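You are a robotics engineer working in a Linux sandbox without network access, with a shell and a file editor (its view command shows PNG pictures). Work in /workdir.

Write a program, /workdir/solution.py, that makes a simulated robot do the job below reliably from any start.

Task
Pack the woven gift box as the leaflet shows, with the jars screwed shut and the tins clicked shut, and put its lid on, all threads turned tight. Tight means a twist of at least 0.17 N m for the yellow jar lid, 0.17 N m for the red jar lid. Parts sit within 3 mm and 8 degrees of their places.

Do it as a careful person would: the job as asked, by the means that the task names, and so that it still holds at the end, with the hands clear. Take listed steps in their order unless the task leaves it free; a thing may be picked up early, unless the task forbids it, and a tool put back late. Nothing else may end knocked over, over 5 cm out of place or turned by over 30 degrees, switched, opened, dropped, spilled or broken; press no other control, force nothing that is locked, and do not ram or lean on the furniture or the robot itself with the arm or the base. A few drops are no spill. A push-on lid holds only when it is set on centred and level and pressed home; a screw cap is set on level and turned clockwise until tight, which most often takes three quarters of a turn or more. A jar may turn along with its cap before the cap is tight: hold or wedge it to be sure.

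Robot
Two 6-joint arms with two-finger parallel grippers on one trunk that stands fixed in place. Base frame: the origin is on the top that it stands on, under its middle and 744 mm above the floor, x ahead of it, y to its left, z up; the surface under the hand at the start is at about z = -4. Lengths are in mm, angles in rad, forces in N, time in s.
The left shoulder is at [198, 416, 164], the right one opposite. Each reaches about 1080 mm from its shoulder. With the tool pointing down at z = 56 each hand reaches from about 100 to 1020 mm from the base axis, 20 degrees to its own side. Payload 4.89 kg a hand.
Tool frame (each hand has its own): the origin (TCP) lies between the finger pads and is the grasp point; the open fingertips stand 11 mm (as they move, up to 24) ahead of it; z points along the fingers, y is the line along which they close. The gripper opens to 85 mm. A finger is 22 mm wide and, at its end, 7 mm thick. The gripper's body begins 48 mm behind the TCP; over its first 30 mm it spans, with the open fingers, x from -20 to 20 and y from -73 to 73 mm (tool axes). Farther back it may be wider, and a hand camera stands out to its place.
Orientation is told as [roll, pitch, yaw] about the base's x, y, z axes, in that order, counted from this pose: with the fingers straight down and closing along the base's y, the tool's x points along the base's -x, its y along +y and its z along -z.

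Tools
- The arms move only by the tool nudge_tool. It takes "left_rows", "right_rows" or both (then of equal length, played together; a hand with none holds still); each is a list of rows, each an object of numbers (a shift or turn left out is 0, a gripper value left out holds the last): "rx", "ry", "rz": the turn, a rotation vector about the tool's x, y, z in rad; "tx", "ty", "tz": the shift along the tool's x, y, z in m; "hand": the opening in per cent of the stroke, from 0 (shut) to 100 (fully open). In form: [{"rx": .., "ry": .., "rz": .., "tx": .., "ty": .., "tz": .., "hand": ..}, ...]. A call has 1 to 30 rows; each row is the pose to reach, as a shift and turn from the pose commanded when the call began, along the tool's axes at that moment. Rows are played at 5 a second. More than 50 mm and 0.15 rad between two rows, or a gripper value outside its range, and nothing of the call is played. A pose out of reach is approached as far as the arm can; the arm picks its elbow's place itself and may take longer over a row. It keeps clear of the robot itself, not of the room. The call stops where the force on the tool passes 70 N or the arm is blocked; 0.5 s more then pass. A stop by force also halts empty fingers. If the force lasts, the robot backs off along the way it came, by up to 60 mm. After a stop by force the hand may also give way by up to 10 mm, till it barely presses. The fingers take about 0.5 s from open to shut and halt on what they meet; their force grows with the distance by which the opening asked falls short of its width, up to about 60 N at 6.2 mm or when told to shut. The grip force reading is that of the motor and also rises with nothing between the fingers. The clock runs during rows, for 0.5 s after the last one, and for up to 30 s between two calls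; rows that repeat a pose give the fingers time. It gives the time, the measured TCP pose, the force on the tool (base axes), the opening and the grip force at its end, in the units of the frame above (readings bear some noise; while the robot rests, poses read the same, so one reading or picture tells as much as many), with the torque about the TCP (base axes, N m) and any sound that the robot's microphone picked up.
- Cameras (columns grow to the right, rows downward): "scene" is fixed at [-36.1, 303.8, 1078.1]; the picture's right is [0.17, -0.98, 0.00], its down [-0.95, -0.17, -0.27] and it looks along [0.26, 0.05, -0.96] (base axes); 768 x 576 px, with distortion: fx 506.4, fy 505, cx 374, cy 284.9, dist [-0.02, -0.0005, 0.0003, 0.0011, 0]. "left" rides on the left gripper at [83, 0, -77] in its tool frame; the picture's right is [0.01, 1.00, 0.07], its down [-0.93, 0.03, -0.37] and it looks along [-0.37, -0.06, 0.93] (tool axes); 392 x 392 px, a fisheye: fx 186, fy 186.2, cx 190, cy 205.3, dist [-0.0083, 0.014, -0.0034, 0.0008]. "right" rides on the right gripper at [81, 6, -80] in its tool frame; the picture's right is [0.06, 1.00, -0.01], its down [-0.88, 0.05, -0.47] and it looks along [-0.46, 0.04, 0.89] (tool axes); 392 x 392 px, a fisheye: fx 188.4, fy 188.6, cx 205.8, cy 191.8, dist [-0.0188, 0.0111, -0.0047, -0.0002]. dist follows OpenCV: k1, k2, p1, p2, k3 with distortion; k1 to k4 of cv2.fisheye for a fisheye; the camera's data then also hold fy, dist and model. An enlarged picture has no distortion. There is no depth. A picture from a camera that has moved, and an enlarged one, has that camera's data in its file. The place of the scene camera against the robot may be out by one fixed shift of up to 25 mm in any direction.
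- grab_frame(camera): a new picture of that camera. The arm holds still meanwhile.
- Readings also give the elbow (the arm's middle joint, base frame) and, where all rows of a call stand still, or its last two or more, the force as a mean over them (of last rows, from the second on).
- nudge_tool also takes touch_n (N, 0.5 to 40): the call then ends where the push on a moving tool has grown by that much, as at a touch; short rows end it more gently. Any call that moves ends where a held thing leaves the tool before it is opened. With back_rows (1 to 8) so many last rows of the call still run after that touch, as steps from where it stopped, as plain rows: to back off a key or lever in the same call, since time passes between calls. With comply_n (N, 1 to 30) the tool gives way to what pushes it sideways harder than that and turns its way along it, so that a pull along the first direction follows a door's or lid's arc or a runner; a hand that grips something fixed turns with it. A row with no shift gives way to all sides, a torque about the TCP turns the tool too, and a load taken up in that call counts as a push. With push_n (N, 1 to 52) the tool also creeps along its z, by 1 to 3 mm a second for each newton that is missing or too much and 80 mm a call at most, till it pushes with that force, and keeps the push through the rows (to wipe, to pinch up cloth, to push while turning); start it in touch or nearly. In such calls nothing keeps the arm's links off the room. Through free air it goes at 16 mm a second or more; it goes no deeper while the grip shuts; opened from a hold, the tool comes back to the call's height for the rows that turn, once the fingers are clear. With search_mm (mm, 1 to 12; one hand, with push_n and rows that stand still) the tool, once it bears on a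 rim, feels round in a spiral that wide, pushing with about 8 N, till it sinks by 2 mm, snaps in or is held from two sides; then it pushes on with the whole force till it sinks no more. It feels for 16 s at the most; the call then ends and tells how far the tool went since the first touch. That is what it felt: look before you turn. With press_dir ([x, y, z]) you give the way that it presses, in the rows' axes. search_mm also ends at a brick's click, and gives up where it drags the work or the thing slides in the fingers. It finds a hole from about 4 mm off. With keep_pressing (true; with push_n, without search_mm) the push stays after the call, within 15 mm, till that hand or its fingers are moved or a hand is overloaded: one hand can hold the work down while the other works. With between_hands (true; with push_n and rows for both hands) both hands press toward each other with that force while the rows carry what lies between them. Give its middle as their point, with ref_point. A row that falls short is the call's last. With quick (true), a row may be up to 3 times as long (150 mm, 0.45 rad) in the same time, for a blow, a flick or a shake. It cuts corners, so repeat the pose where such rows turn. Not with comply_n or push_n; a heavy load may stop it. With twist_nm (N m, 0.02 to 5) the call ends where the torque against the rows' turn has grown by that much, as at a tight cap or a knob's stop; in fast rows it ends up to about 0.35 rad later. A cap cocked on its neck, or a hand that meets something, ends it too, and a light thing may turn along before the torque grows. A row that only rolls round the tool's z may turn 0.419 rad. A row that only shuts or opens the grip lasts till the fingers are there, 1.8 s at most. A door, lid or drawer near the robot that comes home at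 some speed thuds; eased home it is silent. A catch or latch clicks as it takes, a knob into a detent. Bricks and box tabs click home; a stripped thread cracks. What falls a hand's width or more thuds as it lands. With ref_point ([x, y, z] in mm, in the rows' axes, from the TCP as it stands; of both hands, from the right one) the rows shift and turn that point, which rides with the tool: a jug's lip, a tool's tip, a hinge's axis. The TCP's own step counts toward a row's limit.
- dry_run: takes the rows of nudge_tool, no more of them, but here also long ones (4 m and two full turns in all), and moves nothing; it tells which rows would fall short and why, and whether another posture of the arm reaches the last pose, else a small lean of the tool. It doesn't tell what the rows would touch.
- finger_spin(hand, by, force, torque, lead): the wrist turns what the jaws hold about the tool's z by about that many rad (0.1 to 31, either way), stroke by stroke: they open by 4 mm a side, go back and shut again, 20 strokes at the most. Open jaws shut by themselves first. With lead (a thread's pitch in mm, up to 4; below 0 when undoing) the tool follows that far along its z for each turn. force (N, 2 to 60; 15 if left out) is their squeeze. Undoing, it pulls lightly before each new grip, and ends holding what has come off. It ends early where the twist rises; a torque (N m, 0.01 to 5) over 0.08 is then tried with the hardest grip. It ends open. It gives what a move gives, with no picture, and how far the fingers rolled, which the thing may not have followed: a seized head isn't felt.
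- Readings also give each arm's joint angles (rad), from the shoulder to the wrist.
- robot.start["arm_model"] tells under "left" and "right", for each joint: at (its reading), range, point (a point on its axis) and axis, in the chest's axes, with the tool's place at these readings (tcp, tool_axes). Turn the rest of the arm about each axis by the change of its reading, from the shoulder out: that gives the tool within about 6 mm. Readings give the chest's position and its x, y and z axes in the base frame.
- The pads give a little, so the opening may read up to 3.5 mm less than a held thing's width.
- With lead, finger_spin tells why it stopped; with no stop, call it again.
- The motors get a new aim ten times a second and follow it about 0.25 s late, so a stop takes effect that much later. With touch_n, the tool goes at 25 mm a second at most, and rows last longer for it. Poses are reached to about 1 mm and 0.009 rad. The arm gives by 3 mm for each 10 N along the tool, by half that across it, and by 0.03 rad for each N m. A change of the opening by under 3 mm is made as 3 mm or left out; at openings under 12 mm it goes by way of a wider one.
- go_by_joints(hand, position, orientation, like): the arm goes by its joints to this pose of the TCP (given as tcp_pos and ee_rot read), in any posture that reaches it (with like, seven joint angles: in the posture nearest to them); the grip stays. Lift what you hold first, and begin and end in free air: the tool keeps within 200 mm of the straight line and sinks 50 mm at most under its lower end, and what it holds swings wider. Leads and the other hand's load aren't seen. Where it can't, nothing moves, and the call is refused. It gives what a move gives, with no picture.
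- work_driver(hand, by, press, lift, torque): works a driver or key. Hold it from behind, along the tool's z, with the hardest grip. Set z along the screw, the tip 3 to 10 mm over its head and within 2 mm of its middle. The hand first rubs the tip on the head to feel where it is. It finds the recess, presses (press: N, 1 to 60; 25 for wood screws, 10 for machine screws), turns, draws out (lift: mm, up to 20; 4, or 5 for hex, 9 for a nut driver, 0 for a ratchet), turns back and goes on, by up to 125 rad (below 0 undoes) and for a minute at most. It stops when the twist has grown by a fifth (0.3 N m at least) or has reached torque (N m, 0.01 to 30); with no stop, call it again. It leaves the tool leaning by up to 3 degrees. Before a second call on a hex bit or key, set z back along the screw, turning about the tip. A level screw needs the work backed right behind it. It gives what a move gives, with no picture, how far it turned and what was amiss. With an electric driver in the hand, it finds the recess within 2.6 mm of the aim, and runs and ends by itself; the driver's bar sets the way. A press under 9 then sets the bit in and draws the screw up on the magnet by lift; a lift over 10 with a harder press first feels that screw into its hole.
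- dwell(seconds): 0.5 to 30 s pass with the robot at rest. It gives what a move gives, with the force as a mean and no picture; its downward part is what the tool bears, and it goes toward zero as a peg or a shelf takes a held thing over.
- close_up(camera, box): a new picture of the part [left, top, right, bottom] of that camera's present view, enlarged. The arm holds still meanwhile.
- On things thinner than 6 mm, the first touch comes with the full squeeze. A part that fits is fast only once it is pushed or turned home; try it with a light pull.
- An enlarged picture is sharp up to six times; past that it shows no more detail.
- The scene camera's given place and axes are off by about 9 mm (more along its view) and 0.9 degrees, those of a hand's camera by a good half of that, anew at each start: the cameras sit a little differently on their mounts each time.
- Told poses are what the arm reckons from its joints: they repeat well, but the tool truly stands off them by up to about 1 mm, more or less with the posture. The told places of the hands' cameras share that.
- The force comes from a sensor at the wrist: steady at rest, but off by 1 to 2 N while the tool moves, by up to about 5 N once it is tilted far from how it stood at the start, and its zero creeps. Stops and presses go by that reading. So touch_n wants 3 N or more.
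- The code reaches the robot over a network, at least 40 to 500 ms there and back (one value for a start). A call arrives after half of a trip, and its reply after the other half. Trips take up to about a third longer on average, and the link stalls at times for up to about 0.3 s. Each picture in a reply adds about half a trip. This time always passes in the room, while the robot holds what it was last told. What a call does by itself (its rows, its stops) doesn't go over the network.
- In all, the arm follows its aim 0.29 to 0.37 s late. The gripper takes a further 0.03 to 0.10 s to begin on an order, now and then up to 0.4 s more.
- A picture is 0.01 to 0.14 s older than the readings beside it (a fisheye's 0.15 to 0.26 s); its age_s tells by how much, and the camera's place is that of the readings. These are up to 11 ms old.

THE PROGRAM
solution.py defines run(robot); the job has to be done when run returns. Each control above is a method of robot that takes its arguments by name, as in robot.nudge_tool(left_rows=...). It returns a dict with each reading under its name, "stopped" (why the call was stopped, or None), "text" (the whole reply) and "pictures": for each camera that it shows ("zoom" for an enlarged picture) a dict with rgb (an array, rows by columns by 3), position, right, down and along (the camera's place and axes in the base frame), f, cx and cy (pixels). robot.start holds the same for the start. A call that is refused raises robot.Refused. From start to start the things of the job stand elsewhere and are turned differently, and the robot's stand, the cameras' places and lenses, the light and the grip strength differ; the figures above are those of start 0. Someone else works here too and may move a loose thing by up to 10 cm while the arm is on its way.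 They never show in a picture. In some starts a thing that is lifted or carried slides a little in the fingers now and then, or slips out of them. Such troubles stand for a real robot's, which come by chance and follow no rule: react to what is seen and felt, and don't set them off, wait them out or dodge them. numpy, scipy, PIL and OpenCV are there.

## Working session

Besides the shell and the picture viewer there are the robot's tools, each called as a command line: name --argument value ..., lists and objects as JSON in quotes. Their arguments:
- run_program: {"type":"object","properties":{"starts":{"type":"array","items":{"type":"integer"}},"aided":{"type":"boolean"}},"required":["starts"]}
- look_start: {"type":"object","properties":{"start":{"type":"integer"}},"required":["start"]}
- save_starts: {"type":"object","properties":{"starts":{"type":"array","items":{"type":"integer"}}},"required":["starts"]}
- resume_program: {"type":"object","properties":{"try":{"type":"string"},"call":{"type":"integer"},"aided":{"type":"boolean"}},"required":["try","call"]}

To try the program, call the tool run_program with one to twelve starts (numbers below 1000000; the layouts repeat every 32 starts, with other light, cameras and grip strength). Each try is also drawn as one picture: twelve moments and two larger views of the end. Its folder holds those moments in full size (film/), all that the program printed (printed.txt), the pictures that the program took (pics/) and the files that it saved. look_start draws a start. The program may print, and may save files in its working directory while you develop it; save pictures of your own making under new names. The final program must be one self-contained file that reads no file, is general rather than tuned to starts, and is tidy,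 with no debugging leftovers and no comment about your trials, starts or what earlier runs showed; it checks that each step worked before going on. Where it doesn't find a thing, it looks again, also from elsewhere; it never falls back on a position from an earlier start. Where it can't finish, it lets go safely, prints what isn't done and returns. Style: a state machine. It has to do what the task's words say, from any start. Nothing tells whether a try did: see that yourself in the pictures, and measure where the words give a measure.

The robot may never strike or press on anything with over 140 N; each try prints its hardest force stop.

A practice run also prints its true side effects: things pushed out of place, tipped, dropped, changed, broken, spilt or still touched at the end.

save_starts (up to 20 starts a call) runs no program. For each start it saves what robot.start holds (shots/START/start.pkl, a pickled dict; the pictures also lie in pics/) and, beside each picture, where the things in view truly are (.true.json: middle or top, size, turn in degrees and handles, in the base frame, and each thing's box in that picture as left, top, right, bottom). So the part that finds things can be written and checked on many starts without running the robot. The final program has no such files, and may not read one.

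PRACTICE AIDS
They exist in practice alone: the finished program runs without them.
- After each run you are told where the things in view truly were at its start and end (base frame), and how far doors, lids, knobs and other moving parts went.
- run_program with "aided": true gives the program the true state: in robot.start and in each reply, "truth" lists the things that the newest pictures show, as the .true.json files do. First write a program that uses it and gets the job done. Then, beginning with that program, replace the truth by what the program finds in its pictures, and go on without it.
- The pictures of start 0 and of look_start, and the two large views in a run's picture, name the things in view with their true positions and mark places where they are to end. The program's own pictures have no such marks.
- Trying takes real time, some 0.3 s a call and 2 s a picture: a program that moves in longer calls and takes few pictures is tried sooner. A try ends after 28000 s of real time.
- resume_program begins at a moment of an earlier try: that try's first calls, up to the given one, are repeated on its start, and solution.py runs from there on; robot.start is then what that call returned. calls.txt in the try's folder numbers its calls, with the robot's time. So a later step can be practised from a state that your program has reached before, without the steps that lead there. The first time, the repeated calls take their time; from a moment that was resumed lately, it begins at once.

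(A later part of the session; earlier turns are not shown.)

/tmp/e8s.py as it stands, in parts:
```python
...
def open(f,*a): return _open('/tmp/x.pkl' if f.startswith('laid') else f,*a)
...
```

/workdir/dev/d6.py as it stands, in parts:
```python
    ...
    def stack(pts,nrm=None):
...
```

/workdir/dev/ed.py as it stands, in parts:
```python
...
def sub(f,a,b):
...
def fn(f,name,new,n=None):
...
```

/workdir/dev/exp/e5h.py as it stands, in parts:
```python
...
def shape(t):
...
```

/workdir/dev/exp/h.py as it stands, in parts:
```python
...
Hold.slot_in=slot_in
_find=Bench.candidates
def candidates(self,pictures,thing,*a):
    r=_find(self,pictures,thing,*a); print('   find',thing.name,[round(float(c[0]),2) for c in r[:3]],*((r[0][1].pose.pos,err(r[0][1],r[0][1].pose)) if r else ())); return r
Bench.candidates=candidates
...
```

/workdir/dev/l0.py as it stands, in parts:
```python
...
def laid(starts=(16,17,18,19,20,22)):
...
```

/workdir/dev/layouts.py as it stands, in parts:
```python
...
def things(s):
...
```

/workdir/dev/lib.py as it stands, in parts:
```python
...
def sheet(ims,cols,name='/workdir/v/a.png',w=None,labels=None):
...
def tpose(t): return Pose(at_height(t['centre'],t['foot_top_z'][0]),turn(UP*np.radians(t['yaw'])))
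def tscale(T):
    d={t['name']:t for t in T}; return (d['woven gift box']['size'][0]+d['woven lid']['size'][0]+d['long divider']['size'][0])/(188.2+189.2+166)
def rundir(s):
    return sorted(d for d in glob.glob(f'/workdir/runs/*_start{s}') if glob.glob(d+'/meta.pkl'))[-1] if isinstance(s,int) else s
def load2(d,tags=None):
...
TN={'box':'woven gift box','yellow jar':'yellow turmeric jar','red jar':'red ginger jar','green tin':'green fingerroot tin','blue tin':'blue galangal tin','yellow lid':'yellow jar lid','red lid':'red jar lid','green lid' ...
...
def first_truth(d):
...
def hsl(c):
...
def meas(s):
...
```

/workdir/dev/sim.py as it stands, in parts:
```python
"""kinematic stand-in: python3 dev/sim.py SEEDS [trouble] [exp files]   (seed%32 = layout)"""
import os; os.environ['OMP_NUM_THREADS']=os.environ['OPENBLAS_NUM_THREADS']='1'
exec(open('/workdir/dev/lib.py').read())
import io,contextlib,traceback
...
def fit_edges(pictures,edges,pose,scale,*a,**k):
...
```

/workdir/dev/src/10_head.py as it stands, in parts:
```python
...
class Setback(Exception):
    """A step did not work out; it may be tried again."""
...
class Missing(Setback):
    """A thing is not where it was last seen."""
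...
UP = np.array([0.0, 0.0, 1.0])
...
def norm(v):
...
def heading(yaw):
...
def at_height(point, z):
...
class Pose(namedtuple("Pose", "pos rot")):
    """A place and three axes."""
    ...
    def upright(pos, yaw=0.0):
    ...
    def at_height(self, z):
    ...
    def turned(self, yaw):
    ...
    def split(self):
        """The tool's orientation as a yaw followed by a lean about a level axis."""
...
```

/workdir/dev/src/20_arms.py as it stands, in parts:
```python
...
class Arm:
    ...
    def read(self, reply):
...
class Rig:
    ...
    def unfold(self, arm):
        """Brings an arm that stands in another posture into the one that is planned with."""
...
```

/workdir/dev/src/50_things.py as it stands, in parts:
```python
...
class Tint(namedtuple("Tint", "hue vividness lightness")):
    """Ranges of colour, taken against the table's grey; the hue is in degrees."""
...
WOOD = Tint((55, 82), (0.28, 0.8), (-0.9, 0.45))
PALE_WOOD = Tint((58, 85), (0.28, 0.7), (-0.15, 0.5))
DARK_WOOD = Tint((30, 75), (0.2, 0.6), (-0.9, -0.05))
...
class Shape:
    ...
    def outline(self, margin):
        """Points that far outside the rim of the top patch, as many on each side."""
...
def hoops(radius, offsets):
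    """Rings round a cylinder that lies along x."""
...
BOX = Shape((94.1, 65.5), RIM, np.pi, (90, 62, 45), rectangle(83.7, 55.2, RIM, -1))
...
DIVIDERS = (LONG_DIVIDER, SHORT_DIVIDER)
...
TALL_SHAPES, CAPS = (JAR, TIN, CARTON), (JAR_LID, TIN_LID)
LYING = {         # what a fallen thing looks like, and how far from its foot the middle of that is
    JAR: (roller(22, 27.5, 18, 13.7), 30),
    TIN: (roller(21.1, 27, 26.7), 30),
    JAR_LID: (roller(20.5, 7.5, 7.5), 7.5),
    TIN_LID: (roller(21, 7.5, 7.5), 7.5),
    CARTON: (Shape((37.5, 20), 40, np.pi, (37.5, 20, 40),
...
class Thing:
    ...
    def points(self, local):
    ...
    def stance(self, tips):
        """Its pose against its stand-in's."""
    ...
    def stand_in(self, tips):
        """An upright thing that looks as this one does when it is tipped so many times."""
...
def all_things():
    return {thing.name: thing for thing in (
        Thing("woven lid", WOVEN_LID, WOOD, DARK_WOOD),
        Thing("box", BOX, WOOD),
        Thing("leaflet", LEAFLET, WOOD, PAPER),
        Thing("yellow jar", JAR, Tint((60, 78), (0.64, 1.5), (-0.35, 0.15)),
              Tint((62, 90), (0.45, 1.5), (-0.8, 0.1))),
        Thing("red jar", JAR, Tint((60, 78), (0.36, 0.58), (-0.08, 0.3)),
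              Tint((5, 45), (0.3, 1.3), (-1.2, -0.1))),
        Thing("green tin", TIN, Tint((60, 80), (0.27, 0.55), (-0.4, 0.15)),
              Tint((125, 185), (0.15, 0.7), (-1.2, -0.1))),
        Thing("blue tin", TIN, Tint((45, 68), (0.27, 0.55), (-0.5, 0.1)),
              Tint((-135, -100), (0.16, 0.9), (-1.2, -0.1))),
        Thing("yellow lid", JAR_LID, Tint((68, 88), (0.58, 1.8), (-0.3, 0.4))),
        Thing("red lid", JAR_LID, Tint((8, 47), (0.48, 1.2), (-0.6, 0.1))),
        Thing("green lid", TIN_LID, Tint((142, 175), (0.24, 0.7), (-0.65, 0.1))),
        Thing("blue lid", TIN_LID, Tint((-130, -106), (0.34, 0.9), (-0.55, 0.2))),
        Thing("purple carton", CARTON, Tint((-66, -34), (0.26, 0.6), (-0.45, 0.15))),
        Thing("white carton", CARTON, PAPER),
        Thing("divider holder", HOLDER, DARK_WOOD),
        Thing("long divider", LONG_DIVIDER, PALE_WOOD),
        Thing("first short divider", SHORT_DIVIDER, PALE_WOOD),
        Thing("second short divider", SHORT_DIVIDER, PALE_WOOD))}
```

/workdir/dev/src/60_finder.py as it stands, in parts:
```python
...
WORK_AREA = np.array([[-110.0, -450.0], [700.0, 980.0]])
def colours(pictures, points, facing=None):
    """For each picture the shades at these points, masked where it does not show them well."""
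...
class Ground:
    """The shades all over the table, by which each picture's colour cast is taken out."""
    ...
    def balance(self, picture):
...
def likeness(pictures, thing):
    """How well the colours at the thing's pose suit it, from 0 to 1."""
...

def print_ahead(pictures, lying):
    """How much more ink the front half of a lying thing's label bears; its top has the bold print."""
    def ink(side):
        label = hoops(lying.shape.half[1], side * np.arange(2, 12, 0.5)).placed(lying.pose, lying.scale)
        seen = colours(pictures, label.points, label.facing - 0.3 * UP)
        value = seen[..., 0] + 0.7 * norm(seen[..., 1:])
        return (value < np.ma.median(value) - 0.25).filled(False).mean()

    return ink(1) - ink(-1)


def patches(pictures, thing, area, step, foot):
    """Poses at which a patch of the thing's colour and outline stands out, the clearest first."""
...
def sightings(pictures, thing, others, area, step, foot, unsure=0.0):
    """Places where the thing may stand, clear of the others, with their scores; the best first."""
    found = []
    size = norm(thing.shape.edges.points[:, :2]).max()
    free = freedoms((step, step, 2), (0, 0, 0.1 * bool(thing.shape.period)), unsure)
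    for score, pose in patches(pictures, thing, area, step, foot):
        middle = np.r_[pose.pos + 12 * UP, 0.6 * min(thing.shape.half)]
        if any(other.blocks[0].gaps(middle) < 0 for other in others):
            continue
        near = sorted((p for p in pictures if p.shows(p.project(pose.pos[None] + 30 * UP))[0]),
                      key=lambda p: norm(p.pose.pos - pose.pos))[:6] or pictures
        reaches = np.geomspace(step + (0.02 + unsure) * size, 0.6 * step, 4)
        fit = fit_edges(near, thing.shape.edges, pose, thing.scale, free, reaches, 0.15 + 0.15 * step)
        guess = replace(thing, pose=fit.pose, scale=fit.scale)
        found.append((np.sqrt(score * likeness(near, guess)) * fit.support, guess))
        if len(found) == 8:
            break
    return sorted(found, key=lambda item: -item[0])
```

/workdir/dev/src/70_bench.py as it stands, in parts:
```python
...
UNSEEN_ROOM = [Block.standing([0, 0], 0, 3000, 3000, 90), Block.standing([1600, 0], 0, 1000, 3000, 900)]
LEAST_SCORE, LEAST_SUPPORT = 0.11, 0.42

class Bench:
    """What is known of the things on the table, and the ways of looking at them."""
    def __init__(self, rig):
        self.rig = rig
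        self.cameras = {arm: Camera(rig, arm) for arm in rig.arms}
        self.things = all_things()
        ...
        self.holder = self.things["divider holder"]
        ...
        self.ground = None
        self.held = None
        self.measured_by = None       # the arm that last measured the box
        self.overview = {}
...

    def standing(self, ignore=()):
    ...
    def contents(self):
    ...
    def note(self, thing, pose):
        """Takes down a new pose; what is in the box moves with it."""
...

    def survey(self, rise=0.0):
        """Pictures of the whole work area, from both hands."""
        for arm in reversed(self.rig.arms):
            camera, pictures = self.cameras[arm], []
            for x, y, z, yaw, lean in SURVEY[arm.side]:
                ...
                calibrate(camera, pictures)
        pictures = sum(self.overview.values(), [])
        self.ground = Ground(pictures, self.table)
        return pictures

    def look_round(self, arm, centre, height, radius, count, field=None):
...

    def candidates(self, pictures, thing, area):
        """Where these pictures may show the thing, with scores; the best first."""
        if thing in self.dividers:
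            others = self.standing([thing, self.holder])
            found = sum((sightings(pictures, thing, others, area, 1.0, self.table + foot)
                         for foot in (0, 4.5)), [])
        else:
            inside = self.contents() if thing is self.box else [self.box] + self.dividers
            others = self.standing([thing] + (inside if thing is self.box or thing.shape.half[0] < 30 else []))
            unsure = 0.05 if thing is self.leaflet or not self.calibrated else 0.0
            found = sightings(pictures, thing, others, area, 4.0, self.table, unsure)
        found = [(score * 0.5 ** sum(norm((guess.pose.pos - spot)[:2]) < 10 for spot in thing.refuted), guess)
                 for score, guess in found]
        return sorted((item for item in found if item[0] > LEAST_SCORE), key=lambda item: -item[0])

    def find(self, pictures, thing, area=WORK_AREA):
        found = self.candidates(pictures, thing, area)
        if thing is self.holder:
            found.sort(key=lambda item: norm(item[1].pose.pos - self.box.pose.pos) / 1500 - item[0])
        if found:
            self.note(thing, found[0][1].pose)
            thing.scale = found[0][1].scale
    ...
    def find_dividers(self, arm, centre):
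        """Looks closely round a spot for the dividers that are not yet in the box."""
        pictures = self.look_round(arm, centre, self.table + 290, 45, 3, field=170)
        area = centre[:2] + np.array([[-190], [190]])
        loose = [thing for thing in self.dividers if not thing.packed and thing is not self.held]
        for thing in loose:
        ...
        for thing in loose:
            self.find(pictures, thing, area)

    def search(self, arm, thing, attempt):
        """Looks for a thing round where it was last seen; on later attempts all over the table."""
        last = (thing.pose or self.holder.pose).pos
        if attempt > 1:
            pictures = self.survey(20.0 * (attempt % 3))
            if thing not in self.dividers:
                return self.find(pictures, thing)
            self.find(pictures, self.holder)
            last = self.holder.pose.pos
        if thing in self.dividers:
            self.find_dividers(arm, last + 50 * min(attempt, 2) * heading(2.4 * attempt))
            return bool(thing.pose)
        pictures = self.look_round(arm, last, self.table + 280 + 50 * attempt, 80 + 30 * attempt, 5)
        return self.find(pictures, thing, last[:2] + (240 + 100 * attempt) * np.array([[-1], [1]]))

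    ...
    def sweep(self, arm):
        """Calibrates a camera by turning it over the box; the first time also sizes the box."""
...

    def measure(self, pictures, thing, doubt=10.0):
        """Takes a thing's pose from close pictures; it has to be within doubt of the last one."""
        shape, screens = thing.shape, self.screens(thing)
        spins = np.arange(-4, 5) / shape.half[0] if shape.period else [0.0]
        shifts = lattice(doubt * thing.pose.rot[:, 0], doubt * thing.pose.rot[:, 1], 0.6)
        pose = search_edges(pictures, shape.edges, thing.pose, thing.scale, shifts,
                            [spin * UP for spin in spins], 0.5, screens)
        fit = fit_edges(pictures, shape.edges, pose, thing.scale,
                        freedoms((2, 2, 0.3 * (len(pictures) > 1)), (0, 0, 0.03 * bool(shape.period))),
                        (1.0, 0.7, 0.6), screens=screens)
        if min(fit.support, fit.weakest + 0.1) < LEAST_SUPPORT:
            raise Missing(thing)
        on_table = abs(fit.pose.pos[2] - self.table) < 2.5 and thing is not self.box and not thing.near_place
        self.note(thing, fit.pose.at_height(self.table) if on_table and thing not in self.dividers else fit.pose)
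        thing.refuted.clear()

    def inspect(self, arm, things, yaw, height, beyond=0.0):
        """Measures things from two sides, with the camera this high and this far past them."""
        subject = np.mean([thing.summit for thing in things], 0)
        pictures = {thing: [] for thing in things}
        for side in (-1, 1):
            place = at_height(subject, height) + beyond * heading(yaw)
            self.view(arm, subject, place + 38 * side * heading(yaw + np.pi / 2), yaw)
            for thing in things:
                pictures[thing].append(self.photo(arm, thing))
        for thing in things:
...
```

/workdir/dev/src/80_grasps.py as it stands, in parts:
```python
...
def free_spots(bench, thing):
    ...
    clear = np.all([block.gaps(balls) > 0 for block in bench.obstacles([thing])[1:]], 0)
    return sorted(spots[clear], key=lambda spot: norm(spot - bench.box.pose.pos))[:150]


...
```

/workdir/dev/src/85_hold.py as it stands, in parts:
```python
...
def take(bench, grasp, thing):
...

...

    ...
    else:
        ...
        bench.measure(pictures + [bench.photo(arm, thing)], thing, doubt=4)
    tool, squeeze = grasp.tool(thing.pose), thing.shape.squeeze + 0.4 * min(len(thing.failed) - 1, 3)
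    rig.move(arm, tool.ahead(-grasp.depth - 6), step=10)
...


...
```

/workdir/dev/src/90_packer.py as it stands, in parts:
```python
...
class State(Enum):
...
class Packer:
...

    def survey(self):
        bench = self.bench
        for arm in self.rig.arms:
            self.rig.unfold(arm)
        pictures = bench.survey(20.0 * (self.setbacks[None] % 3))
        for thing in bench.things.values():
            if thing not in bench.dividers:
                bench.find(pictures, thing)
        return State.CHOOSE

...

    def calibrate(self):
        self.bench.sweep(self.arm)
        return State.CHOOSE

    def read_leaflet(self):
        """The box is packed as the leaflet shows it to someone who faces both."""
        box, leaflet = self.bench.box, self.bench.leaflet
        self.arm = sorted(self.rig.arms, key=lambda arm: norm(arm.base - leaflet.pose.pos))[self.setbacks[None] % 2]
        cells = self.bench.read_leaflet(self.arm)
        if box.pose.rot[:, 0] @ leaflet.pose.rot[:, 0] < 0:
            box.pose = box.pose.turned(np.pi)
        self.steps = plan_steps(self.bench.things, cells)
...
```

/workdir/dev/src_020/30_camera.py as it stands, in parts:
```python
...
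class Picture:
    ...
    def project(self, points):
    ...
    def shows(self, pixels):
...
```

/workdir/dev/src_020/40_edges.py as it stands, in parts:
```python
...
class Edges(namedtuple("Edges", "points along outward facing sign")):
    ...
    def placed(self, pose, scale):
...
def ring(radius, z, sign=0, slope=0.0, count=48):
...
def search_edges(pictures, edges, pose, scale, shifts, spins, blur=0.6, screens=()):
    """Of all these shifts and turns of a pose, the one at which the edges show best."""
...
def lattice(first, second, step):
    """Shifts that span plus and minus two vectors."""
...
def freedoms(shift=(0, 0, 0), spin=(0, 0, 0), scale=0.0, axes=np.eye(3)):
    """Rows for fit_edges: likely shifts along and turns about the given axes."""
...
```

```bash
cd /workdir && cat > dev/l2.py <<'E'
exec(open('/workdir/dev/l0.py').read())
def feats(pics,shape,pose,scale):
    pose=search_edges(pics,shape.edges,pose,scale,lattice(6*pose.rot[:,0],6*pose.rot[:,1],.6),[0*UP],.5); f=fit_edges(pics,shape.edges,pose,scale,freedoms((2,2,.3)),(1,.7,.6)); r=shape.half[0]
    def L(rad): return colours(pics,ring(rad,15).placed(f.pose,scale).points)[...,0]
    prof=np.ma.stack([L(x) for x in np.arange(3,r-.9,.5)]); step=np.abs(prof[3:]-prof[:-3])
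    return [f.support,f.pose.pos[2]-pose.pos[2],np.ma.median(L(r-1.2)-L(r-3.5)),np.ma.median(step.max(0)),np.ma.median(step[:-3].max(0)),np.ma.median(step[:-5].max(0)),np.ma.median(prof[-2:].max(0)-prof[-12:-3].min(0))]
F=[]
for c in laid():
    t=c.thing
    if c.truth['tilt']<170: continue
    for pics in(c.zooms,[c.zooms[0],c.extra]):
        F.append(feats(pics,t.shape,Pose.upright(at_height(c.truth['centre'],c.b.table)),t.scale)); print(c.s,t.name[:5],np.array(F[-1]))
U={}
for d in glob.glob('runs/02[02345]_*'):
    P,M=meas(d)
    for m in M:
        if m['kind']=='measure' and m['shape'] in('JAR_LID','TIN_LID') and len(m['pics'])==2 and m['truth'] and m['truth']['foot_top_z'][0]<3 and m['truth']['tilt']%180<3:
            v=feats([P[i] for i in m['pics']],globals()[m['shape']],tpose(m['truth']),m['scale'])
            if m['truth']['tilt']>90: print(d,np.array(v))
            else: U.setdefault(m['name'],[]).append(v)
for k,v in U.items(): print(k,len(v),np.min(v,0),np.median(v,0),np.max(v,0))
E
python3 dev/l2.py
```

```text
16 yello [ 0.98 -0.17  0.48  0.47  0.22  0.15  0.53]
16 yello [ 0.42 -0.06  0.18  0.21  0.09  0.09  0.24]
16 green [ 0.75 -2.92  0.17  0.44  0.35  0.11  0.38]
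16 green [0.99 0.19 0.63 0.62 0.4  0.29 0.73]
18 blue  [ 0.99 -0.06  0.35  0.42  0.22  0.12  0.5 ]
18 blue  [0.99 0.17 0.4  0.42 0.21 0.13 0.56]
19 blue  [0.92 0.24 0.51 0.52 0.31 0.28 0.64]
19 blue  [0.95 0.43 0.6  0.56 0.31 0.16 0.79]
20 yello [ 0.99 -0.34  0.52  0.53  0.26  0.23  0.59]
20 yello [ 0.95 -0.02  0.37  0.51  0.35  0.25  0.63]
22 yello [ 0.98 -0.91  0.63  0.63  0.37  0.26  0.73]
22 yello [ 0.96 -0.2   0.47  0.55  0.42  0.26  0.77]
22 blue  [ 0.98 -3.94  0.39  0.42  0.22  0.17  0.5 ]
22 blue  [ 0.75 -2.3   0.33  0.42  0.2   0.18  0.55]
runs/022_start5 [ 0.99 -0.05  0.57  0.6   0.34  0.29  0.68]
yellow lid 16 [ 0.93 -0.54 -0.02  0.03  0.02  0.02  0.  ] [ 0.98  0.39 -0.    0.04  0.04  0.04  0.03] [0.99 3.11 0.02 0.07 0.06 0.06 0.07]
red lid 13 [ 0.93 -1.03 -0.02  0.03  0.03  0.03  0.01] [0.97 0.31 0.01 0.06 0.05 0.05 0.03] [0.99 1.19 0.03 0.09 0.09 0.08 0.08]
green lid 16 [ 0.28 -2.38 -0.01  0.03  0.02  0.02  0.01] [0.96 0.1  0.   0.06 0.05 0.05 0.04] [0.99 1.81 0.03 0.1  0.09 0.08 0.07]
blue lid 11 [ 0.   -4.13   nan   nan   nan   nan   nan] [0.98 0.09  nan  nan  nan  nan  nan] [0.99 0.94  nan  nan  nan  nan  nan]
numpy/_core/fromnumeric.py:86: UserWarning: Warning: converting a masked element to nan.
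  return ufunc.reduce(obj, axis, dtype, out, **passkwargs)
numpy/lib/_function_base_impl.py:3883: UserWarning: Warning: converting a masked element to nan.
  a = np.asanyarray(a)
```

```bash
cd /workdir && cat > /tmp/p.py <<'E'
exec(open('dev/ed.py').read())
fn('60_finder.py','print_ahead','''
def top_is_ahead(pictures, lying):
    """Whether the front half of a lying thing's label bears more ink; the bold print is near the top."""
    def ink(side):
        label = hoops(lying.shape.half[1], side * np.arange(2, 12, 0.5)).placed(lying.pose, lying.scale)
        seen = colours(pictures, label.points, label.facing - 0.3 * UP)
        value = seen[..., 0] + 0.7 * norm(seen[..., 1:])
        return value.std() - value.mean()

    return bool(ink(1) > ink(-1))


def is_hollow(pictures, lid):
    """Whether a cap shows its inside, which is darker than its rim."""
    rim, inside = (colours(pictures, lid.points(lid.shape.outline(-inset)))[..., 0] for inset in (1.2, 3.5))
    return bool(np.ma.median(rim - inside) > 0.11)
''')
fn('70_bench.py','measure','''
    def measure(self, pictures, thing, doubt=10.0):
        """Takes a thing's pose from close pictures; it has to be within doubt of the last one."""
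        tips, axis = thing.pose.tips, thing.pose.rot[:, 2]
        seen, screens = thing.stand_in(tips), self.screens(thing)
        shape, pose = seen.shape, seen.pose.at_height(self.table) if tips else seen.pose
        spins = np.arange(-4, 5) / max(shape.half) if shape.period else [0.0]
        shifts = lattice(doubt * pose.rot[:, 0], doubt * pose.rot[:, 1], 0.6)
        pose = search_edges(pictures, shape.edges, pose, thing.scale, shifts,
                            [spin * UP for spin in spins], 0.5, screens)
        free = freedoms((2, 2, 0.3 * (len(pictures) > 1 and not tips)), (0, 0, 0.03 * bool(shape.period)))
        fit = fit_edges(pictures, shape.edges, pose, thing.scale, free, (1.0, 0.7, 0.6), screens=screens)
        if min(fit.support, fit.weakest + 0.1) < LEAST_SUPPORT:
            raise Missing(thing)
        loose = thing.shape not in (BOX, *DIVIDERS) and not thing.near_place
        seen.pose = fit.pose.at_height(self.table) if loose and fit.pose.pos[2] < self.table + 3 else fit.pose
        if tips == 1 and thing.shape in TALL_SHAPES and not top_is_ahead(pictures, seen):
            seen.pose = seen.pose.turned(np.pi)
        if shape in CAPS:
            tips = 2 * is_hollow(pictures, seen)
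        self.note(thing, seen.pose @ thing.stance(tips))
        thing.refuted.clear()
        if thing.pose.rot[:, 2] @ axis < 0:
            raise Setback(f"the {thing.name} is the other way up")
''')
fn('70_bench.py','candidates','''
    def candidates(self, pictures, thing, area):
        """Where these pictures may show the thing, with scores."""
        ignore, step, feet, stances = [thing], 4.0, [self.table], [0]
        if thing in self.dividers:
            ignore, step, feet = [thing, self.holder], 1.0, [self.table, self.table + 4.5]
        elif thing is self.box:
            ignore += self.contents()
        elif thing.shape.half[0] < 30:
            ignore += [self.box] + self.dividers
        if thing.shape in LYING and self.calibrated:
            stances.append(1)
        unsure = 0.05 if thing is self.leaflet or not self.calibrated else 0.0
        for tips, foot in itertools.product(stances, feet):
            for score, seen in sightings(pictures, thing.stand_in(tips), self.standing(ignore),
                                         area, step, foot, unsure):
                guess = replace(thing, pose=seen.pose @ thing.stance(tips), scale=seen.scale)
                score *= 0.5 ** sum(norm((guess.pose.pos - spot)[:2]) < 10 for spot in thing.refuted)
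                if score > (LEAST_DIVIDER_SCORE if thing in self.dividers else LEAST_SCORE):
                    yield score, guess
''')
fn('70_bench.py','find','''
    def find(self, pictures, thing, centre=None, reach=500.0):
        """Takes down the likeliest place of a thing, anywhere or within reach of a centre."""
        def weight(found):
            away = 0 if centre is None else norm((found[1].pose.pos - centre)[:2])
            return found[0] * np.exp(-(away / reach) ** 2)

        area = WORK_AREA if centre is None else centre[:2] + [[-reach], [reach]]
        _, guess = max(self.candidates(pictures, thing, area), key=weight, default=(0, None))
        if guess:
            self.note(thing, guess.pose)
            thing.scale = guess.scale
        return bool(guess)
''')
sub('70_bench.py','''        area = centre[:2] + np.array([[-190], [190]])
''','')
sub('70_bench.py','self.find(pictures, thing, area)','self.find(pictures, thing, centre, 190)')
sub('70_bench.py','self.find(pictures, thing, last[:2] + (240 + 100 * attempt) * np.array([[-1], [1]]))','self.find(pictures, thing, last, 230 + 110 * attempt)')
sub('70_bench.py','self.find(pictures, self.holder)','self.find(pictures, self.holder, self.box.pose.pos)')
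sub('70_bench.py','LEAST_SCORE, LEAST_SUPPORT = 0.11, 0.42','LEAST_SCORE, LEAST_DIVIDER_SCORE, LEAST_SUPPORT = 0.11, 0.11, 0.42')
sub('90_packer.py','''            if thing not in bench.dividers:
                bench.find(pictures, thing)
''','''            if thing is bench.holder and bench.box.pose:
                bench.find(pictures, thing, bench.box.pose.pos)
            elif thing not in bench.dividers:
                bench.find(pictures, thing)
''')
for a,b in [('PALE_WOOD = Tint((58, 85), (0.28, 0.7), (-0.15, 0.5))','PALE_WOOD = Tint((57, 85), (0.2, 0.7), (-0.15, 0.55))'),
 ('Tint((60, 78), (0.64, 1.5), (-0.35, 0.15))','Tint((58, 80), (0.62, 1.6), (-0.6, 0.15))'),
 ('Tint((60, 78), (0.36, 0.58), (-0.08, 0.3))','Tint((60, 78), (0.33, 0.58), (-0.22, 0.3))'),
 ('Tint((60, 80), (0.27, 0.55), (-0.4, 0.15))','Tint((60, 82), (0.25, 0.55), (-0.52, 0.15))'),
 ('Tint((45, 68), (0.27, 0.55), (-0.5, 0.1))','Tint((45, 70), (0.22, 0.55), (-0.55, 0.1))'),
 ('Tint((68, 88), (0.58, 1.8), (-0.3, 0.4))','Tint((65, 90), (0.54, 1.8), (-0.4, 0.4))'),
 ('Tint((8, 47), (0.48, 1.2), (-0.6, 0.1))','Tint((8, 48), (0.45, 1.3), (-0.85, 0.1))'),
 ('Tint((142, 175), (0.24, 0.7), (-0.65, 0.1))','Tint((140, 177), (0.21, 0.7), (-0.85, 0.1))'),
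 ('Tint((-130, -106), (0.34, 0.9), (-0.55, 0.2))','Tint((-132, -104), (0.28, 0.9), (-0.85, 0.2))'),
 ('Tint((-66, -34), (0.26, 0.6), (-0.45, 0.15))','Tint((-68, -32), (0.24, 0.7), (-0.7, 0.15))')]: sub('50_things.py',a,b)
sub('dev/exp/h.py','''    r=_find(self,pictures,thing,*a); print('   find',thing.name,[round(float(c[0]),2) for c in r[:3]],''','''    r=sorted(_find(self,pictures,thing,*a),key=lambda c:-c[0]); print('   find',thing.name,[(round(float(c[0]),2),c[1].pose.tips) for c in r[:3]],''')
E
python3 /tmp/p.py; cat > dev/f1.py <<'E'
"replay survey + divider finder on recorded runs"
import os; os.environ['OMP_NUM_THREADS']=os.environ['OPENBLAS_NUM_THREADS']='1'
exec(open('/workdir/dev/lib.py').read())
def one(d):
    P,T,cams=load2(d,('survey','search')); N,sc=first_truth(d)
    b=Bench.__new__(Bench); b.things=all_things(); b.box,b.leaflet,b.holder=(b.things[k] for k in('box','leaflet','divider holder')); b.dividers=[t for t in b.things.values() if t.shape in DIVIDERS]; b.table=-4.; b.held=None; b.calibrated=[]
    S=[p for p in P if p.tag=='survey']; b.ground=Ground(S,b.table); o=[]; C=[]
    def cand(*a): C[:]=sorted(Bench.candidates(b,*a),key=lambda c:-c[0]); return C
    b.candidates=cand
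    for k,t in b.things.items():
        if t in b.dividers: continue
        b.find(S,t,*((b.box.pose.pos,) if t is b.holder else ())); tr=N.get('long divider' if t is b.holder else TN.get(k,k))
        if k=='leaflet': ok=bool(t.pose)
        else: ok=t.pose and norm((t.pose.pos-tr['centre'])[:2])<(60 if t is b.holder else 8)
        if not ok or C[0][0]<0.2 or len(C)>1 and C[1][0]>.75*C[0][0] and t is not b.holder: o.append((k,'' if ok else 'WRONG',[round(float(c[0]),2) for c in C[:2]]))
    Z=[b.ground.balance(p) for p in P if p.tag=='search' and p.fisheye is None][:3]; dv=[]
    if Z:
        b.calibrated=[1]; b.table=N['woven gift box']['foot_top_z'][0]; TT=[t for p in Z for t in p.d['truth'] if 'divider' in t['name']]
        for t in b.things.values(): t.scale=sc
        b.look_round=lambda *a,**k:Z; log=[]; f=b.find
        def find(pics,t,*a): r=f(pics,t,*a); log.append([round(float(c[0]),2) for c in C[:7]]); return r
        b.find=find; b.find_dividers(None,b.holder.pose.pos)
        for t,l in zip(b.dividers,log): dv.append((t.pose and int(min(norm((t.pose.pos-x['centre'])[:2]) for x in TT if x['name'] in t.name)),l))
    print(d.split('/')[-1],o,dv,flush=True)
from multiprocessing import Pool
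Pool(2).map(one,sorted(sum((glob.glob('/workdir/runs/'+a) for a in sys.argv[1:]),[])),1)
E
timeout 570 python3 dev/f1.py '020_*' '024_*' '019_*' | tr -d "',"
```

```text
019_start1 [] [(0 [0.84 0.82 0.43 0.33 0.29 0.29 0.28]) (0 [0.71 0.71 0.67 0.66 0.53 0.37 0.23]) (0 [0.67 0.66 0.53 0.37 0.23 0.13])]
019_start21 [] [(0 [0.59 0.59 0.33 0.33 0.33 0.31 0.31]) (0 [0.77 0.77 0.74 0.73 0.15]) (0 [0.74 0.73 0.15])]
019_start28 [] [(0 [0.53 0.52 0.3 0.3 0.29 0.28 0.27]) (0 [0.75 0.75 0.75 0.74 0.17]) (0 [0.75 0.75 0.17])]
019_start3 [(purple carton  [0.16])] [(0 [0.63 0.63 0.29 0.29 0.27 0.27 0.27]) (1 [0.7 0.7 0.7 0.69 0.14 0.13]) (1 [0.7 0.69 0.14 0.13])]
020_start11 [] [(0 [0.54 0.53 0.31 0.3 0.3 0.29 0.28]) (1 [0.78 0.76 0.71 0.69 0.12]) (0 [0.71 0.69 0.12])]
020_start10 [] [(1 [0.54 0.54 0.22 0.22 0.22 0.22 0.21]) (1 [0.57 0.56 0.49 0.48 0.12]) (1 [0.49 0.48 0.12])]
020_start12 [] [(0 [0.76 0.76 0.35 0.32 0.31 0.3 0.3]) (0 [0.77 0.74 0.73 0.72 0.13]) (0 [0.77 0.74 0.13])]
020_start13 [(blue tin  [0.14])] [(0 [0.5 0.48 0.37 0.35 0.12]) (0 [0.59 0.56 0.53 0.53 0.27 0.17 0.15]) (0 [0.53 0.53 0.27 0.17 0.15 0.12])]
020_start14 [(yellow jar WRONG [0.2 0.14]) (red jar WRONG [0.17]) (green lid  [0.55 0.49]) (divider holder  [0.19])] [(0 [0.69 0.57 0.36 0.34 0.33 0.31 0.31]) (0 [0.87 0.86 0.73 0.71 0.51 0.42 0.41]) (0 [0.73 0.71 0.51 0.42 0.41 0.36 0.36])]
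020_start15 [] [(1 [0.63 0.62 0.33 0.33 0.32 0.32 0.29]) (0 [0.83 0.83 0.76 0.75]) (0 [0.76 0.75])]
020_start5 [] [(0 [0.54 0.53 0.3 0.29 0.29 0.28 0.26]) (0 [0.61 0.59 0.58 0.57 0.23 0.19 0.12]) (0 [0.58 0.57 0.23 0.19 0.12])]
020_start4 [] [(0 [0.64 0.62 0.36 0.35 0.34 0.32 0.32]) (0 [0.89 0.84 0.82 0.8 0.39 0.18]) (0 [0.82 0.8 0.27 0.18])]
020_start6 [] [(1 [0.43 0.32 0.25 0.24 0.22 0.21 0.21]) (1 [0.54 0.52 0.51 0.51 0.11]) (1 [0.51 0.51 0.11])]
020_start7 [(purple carton  [0.19])] [(0 [0.44 0.43 0.29 0.28 0.28 0.27 0.27]) (0 [0.71 0.69 0.67 0.67 0.35 0.17 0.13]) (0 [0.67 0.67 0.17 0.13])]
020_start8 [(purple carton  [0.19])] [(0 [0.66 0.63 0.35 0.35 0.35 0.35 0.35]) (0 [0.93 0.93 0.91 0.91]) (0 [0.93 0.91])]
020_start9 [] [(1 [0.46 0.42 0.29 0.28 0.28 0.27 0.21]) (0 [0.73 0.72 0.56 0.56 0.12]) (0 [0.56 0.56 0.12])]
024_start16 [] [(0 [0.51 0.51 0.29 0.28 0.27 0.27 0.21]) (0 [0.71 0.68 0.57 0.57]) (0 [0.57 0.57])]
024_start17 [] [(0 [0.43 0.42 0.21 0.21 0.2 0.2 0.2]) (0 [0.55 0.55 0.52 0.51]) (0 [0.52 0.51 0.12])]
024_start18 [] [(1 [0.43 0.4 0.22 0.21 0.21 0.21 0.2]) (0 [0.57 0.55 0.55 0.54 0.12]) (1 [0.55 0.54 0.12])]
024_start19 [] [(0 [0.38 0.38 0.22 0.21 0.2 0.2 0.19]) (0 [0.43 0.43 0.37 0.37 0.13]) (0 [0.37 0.37 0.13])]
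024_start20 [(yellow jar WRONG [])] [(0 [0.56 0.52 0.34 0.33 0.33 0.33 0.31]) (1 [0.89 0.85 0.75 0.74 0.23 0.22 0.15]) (0 [0.75 0.74 0.23 0.22 0.15 0.13])]
024_start22 [(blue tin  [0.19])] [(0 [0.56 0.55 0.26 0.26 0.26 0.24 0.23]) (0 [0.65 0.64 0.53 0.51 0.15]) (0 [0.53 0.51 0.15])]
024_start3 [(red jar  [0.18]) (blue tin  [0.19]) (yellow lid  [0.37 0.35]) (purple carton  [0.17]) (white carton WRONG [0.34 0.33]) (divider holder  [0.2])] []
024_start5 [] []
```

```bash
cd /workdir && sed -i 's/LEAST_SUPPORT = 0.11, 0.11, 0.42/LEAST_SUPPORT = 0.11, 0.27, 0.42/' dev/src/70_bench.py && cat > /tmp/a.py <<'E'
exec(open('/workdir/dev/lib.py').read())
ims=[];lab=[]
for d,names in(('020_start14',['yellow jar','red jar']),('024_start20',['yellow jar']),('024_start3',['white carton'])):
    d='/workdir/runs/'+d; P,T,cams=load2(d,('survey',)); N,sc=first_truth(d); Ground(P,-4.); A=all_things()
    for n in names:
        t=replace(A[n],pose=tpose(N[TN[n]]),scale=sc); sh=t.shape
        near=sorted((p for p in P if p.shows(p.project(t.pose.pos[None]+30*UP))[0]),key=lambda p:norm(p.pose.pos-t.pose.pos))[:6]
        print(d[-11:],n,t.pose.pos,'sc %.2f'%sc,len(near),hsl(colours(near,t.points(sh.outline(-sh.margin))).compressed().reshape(-1,3)),'like %.2f'%likeness(near,t))
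        pa=patches(P,A[n],WORK_AREA,4.,-4.)
        for s,g in sightings(P,A[n],[],WORK_AREA,4.,-4.,0.05)[:3]:
            print('    %.2f'%s,g.pose.pos,'sc %.2f'%g.scale,min(N,key=lambda k:norm((N[k].get('centre',[9e3]*3)-g.pose.pos)[:2])))
            p=min((p for p in P if p.shows(p.project(g.pose.pos[None]+30*UP))[0]),key=lambda p:norm(p.pose.pos-g.pose.pos)); u=p.project(g.pose.pos[None]+40*UP)[0]
            ims.append(cv2.getRectSubPix(p.rgb,(90,90),tuple(u))); lab.append('%s %.2f'%(n,s))
sheet(ims,6,w=180,labels=lab)
E
python3 /tmp/a.py
```

```text
020_start14 yellow jar [276. 439.  -8.] sc 0.99 6   68 0.63 -0.07 like 0.72
    0.20 [ 262.81 -200.02   -1.4 ] sc 0.97 powder box
    0.14 [272.11 431.24  -8.73] sc 0.86 yellow turmeric jar
    0.07 [321.36 311.27  -6.8 ] sc 1.03 woven gift box
020_start14 red jar [242. 262.  -8.] sc 0.99 6   69 0.33  0.05 like 0.47
    0.17 [241.4  251.47   6.85] sc 0.95 red ginger jar
    0.14 [302.23 100.79 -12.62] sc 1.09 white tea carton
    0.07 [375.92 151.15  -4.39] sc 1.01 woven lid
024_start20 yellow jar [ 154. -117.  -10.] sc 0.96 6   68 0.54 -0.26 like 0.32
    0.06 [562.38 259.98  -7.57] sc 0.94 yellow jar lid
    0.04 [ 158.16 -103.83   -4.68] sc 0.95 yellow turmeric jar
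/024_start3 white carton [346. 271.  -1.] sc 0.96 6   74 0.06  0.39 like 0.78
    0.34 [697.27 962.43  -9.88] sc 1.11 yellow key
    0.33 [344.49 271.27  -2.  ] sc 0.96 white tea carton
    0.18 [ 562.83 -430.48   10.5 ] sc 0.88 brass collar
```

View /workdir/v/a.png

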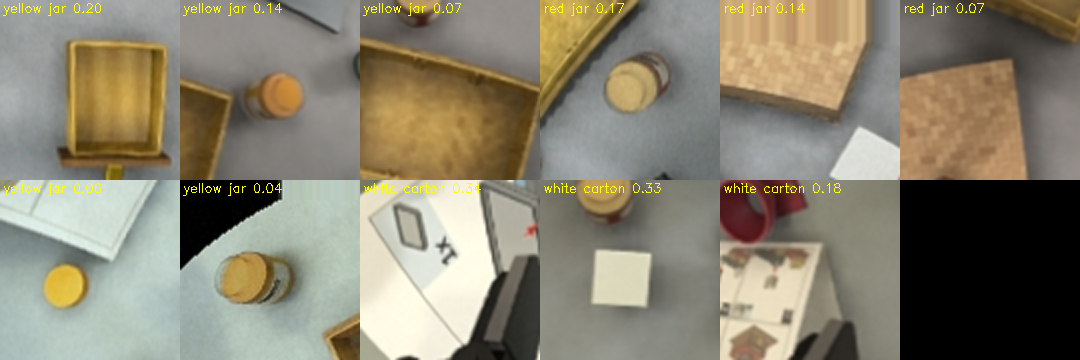

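```bash
cd /workdir && cat > /tmp/p.py <<'E'
exec(open('dev/ed.py').read())
sub('60_finder.py','''        reaches = np.geomspace(''','''        if size < 50:
            pose = search_edges(near, thing.shape.edges, pose, thing.scale,
                                lattice(*(12 * np.eye(3)[:2]), 1.5), [0 * UP], 1.2)
        reaches = np.geomspace(''')
sub('60_finder.py','free = freedoms((step, step, 2),','free = freedoms((step, step, 2 if unsure or step < 2 else 0.5),')
sub('70_bench.py','def candidates(self, pictures, thing, area):','def candidates(self, pictures, thing, area, fallen):')
sub('70_bench.py','''        ignore, step, feet, stances = [thing], 4.0, [self.table], [0]
''','''        ignore, step, feet = [thing], 4.0, [self.table]
''')
sub('70_bench.py','''        if thing.shape in LYING and self.calibrated:
            stances.append(1)
''','''        stances = (0, 1) if fallen and thing.shape in LYING else (0,)
''')
fn('70_bench.py','find','''
    def find(self, pictures, thing, centre, reach, fallen=False):
        """Takes down the likeliest place of a thing within reach of a centre."""
        def weight(found):
            return found[0] * np.exp(-(norm(found[1].pose.pos[:2] - centre[:2]) / reach) ** 2)

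        area = np.clip(centre[:2] + [[-reach], [reach]], *WORK_AREA)
        _, guess = max(self.candidates(pictures, thing, area, fallen), key=weight, default=(0, None))
        if guess:
            self.note(thing, guess.pose)
            thing.scale = guess.scale
        return bool(guess)

    def take_stock(self, things, fallen=False):
        """Finds things in the survey's pictures; True if all were found."""
        pictures, found = sum(self.overview.values(), []), True
        self.ground = Ground(pictures, self.table)
        for thing in things:
            centre = self.box.pose.pos if self.box.pose else WORK_AREA.mean(0)
            found &= self.find(pictures, thing, centre, 500 if thing is self.holder else 1000, fallen)
        return found
''')
sub('70_bench.py','''        pictures = sum(self.overview.values(), [])
        self.ground = Ground(pictures, self.table)
        return pictures
''','')
sub('70_bench.py','"""Pictures of the whole work area, from both hands."""','"""Takes pictures of the whole work area, from both hands."""')
sub('70_bench.py','''        last = (thing.pose or self.holder.pose).pos
        if attempt > 1:
            pictures = self.survey(20.0 * (attempt % 3))
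            if thing not in self.dividers:
                return self.find(pictures, thing)
            self.find(pictures, self.holder, self.box.pose.pos)
            last = self.holder.pose.pos
        if thing in self.dividers:
            self.find_dividers(arm, last + 50 * min(attempt, 2) * heading(2.4 * attempt))
            return bool(thing.pose)
''','''        if thing in self.dividers:
            if attempt > 1:
                self.survey(attempt)
                self.take_stock([self.holder])
            last = (attempt < 2 and thing.pose or self.holder.pose or self.box.pose).pos
            self.find_dividers(arm, last + 50 * min(attempt, 3) * heading(2.4 * attempt))
            return bool(thing.pose)
        if attempt > 1 or not thing.pose:
            self.survey(attempt + 1)
            return self.take_stock([thing], fallen=attempt > 0)
        last = thing.pose.pos
''')
sub('70_bench.py','last, 230 + 110 * attempt)','last, 230 + 110 * attempt, fallen=True)')
sub('70_bench.py','''    def survey(self, rise=0.0):''','''    def survey(self, attempt):''')
sub('70_bench.py','''        for arm in reversed(self.rig.arms):
            camera, pictures''','''        rise = 20.0 * (attempt % 4)
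        for arm in reversed(self.rig.arms):
            camera, pictures''')
fn('90_packer.py','survey','''
    def survey(self):
        bench = self.bench
        for arm in self.rig.arms:
            self.rig.unfold(arm)
        bench.survey(self.setbacks[None])
        bench.take_stock([bench.things["woven lid"], bench.box, bench.leaflet])
        return State.CHOOSE
''')
fn('90_packer.py','calibrate','''
    def calibrate(self):
        """The small things are looked for once the box has told their size and the table's height."""
        bench = self.bench
        bench.sweep(self.arm)
        if len(bench.calibrated) == 1:
            bench.take_stock([thing for thing in bench.things.values()
                              if not thing.pose and thing not in bench.dividers])
            bench.own_part = cv2.convexHull(np.float32([thing.pose.pos[:2] for thing in bench.standing()]))
        return State.CHOOSE
''')
sub('70_bench.py','''        self.held = None
''','''        self.own_part = None          # the outline of the table's part that the job's things stand on
        self.held = None
''')
sub('80_grasps.py','''    return sorted(spots[clear],''','''    clear &= [cv2.pointPolygonTest(bench.own_part, spot[:2], True) > -30 for spot in spots]
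    return sorted(spots[clear],''')
sub('85_hold.py','0.4 * min(len(thing.failed) - 1, 3)','0.4 * min(len(thing.failed) - 1, 2)')
s=open('dev/f1.py').read()
s=s.replace("b.find(S,t,*((b.box.pose.pos,) if t is b.holder else ()))","""
        if k=='yellow jar':
            b.calibrated=[1]; b.table=N['woven gift box']['foot_top_z'][0]; b.ground=Ground(S,b.table)
            for x in b.things.values(): x.scale=x.scale if x is b.leaflet else sc
        b.find(S,t,b.box.pose.pos if b.box.pose else WORK_AREA.mean(0),500 if t is b.holder else 1000)""").replace("C[0][0]<0.2 or","C[0][0]<0.22 or").replace("    if Z:","    if Z and os.environ.get('DV'):").replace("o,dv,flush=True)","o,*dv,flush=True)")
open('dev/f1.py','w').write(s)
E
python3 /tmp/p.py;  timeout 570 python3 dev/f1.py '020_*' '024_*' '019_*' '025_*' '023_*' | tr -d "'," | grep -v '\[\]$'
```

```text
019_start3 [(red jar  [0.19 0.12]) (green tin  [0.18]) (blue tin  [0.19])]
020_start13 [(blue tin  [0.13])]
020_start14 [(green tin  [0.21]) (green lid  [0.46 0.42]) (white carton  [0.2 0.18])]
020_start6 [(blue tin  [0.19])]
020_start9 [(blue tin  [0.21])]
023_start11 [(red jar  [0.2]) (blue tin  [0.19]) (green lid  [0.22]) (blue lid  [0.22 0.2]) (white carton  [0.31 0.3])]
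024_start18 [(green tin  [0.21]) (blue tin  [0.21])]
024_start20 [(yellow jar WRONG [])]
024_start22 [(blue tin  [0.19])]
024_start3 [(red jar  [0.17]) (blue tin  [0.21]) (white carton  [0.33 0.25]) (divider holder  [0.21])]
025_start17 [(green lid  [0.45 0.4])]
025_start18 [(green tin  [0.22]) (blue tin  [0.19])]
025_start19 [(woven lid WRONG [0.35 0.31]) (box WRONG []) (blue tin  [0.18]) (white carton WRONG [0.4 0.27])]
025_start20 [(yellow jar  [0.18])]
025_start22 [(blue tin  [0.2])]
```

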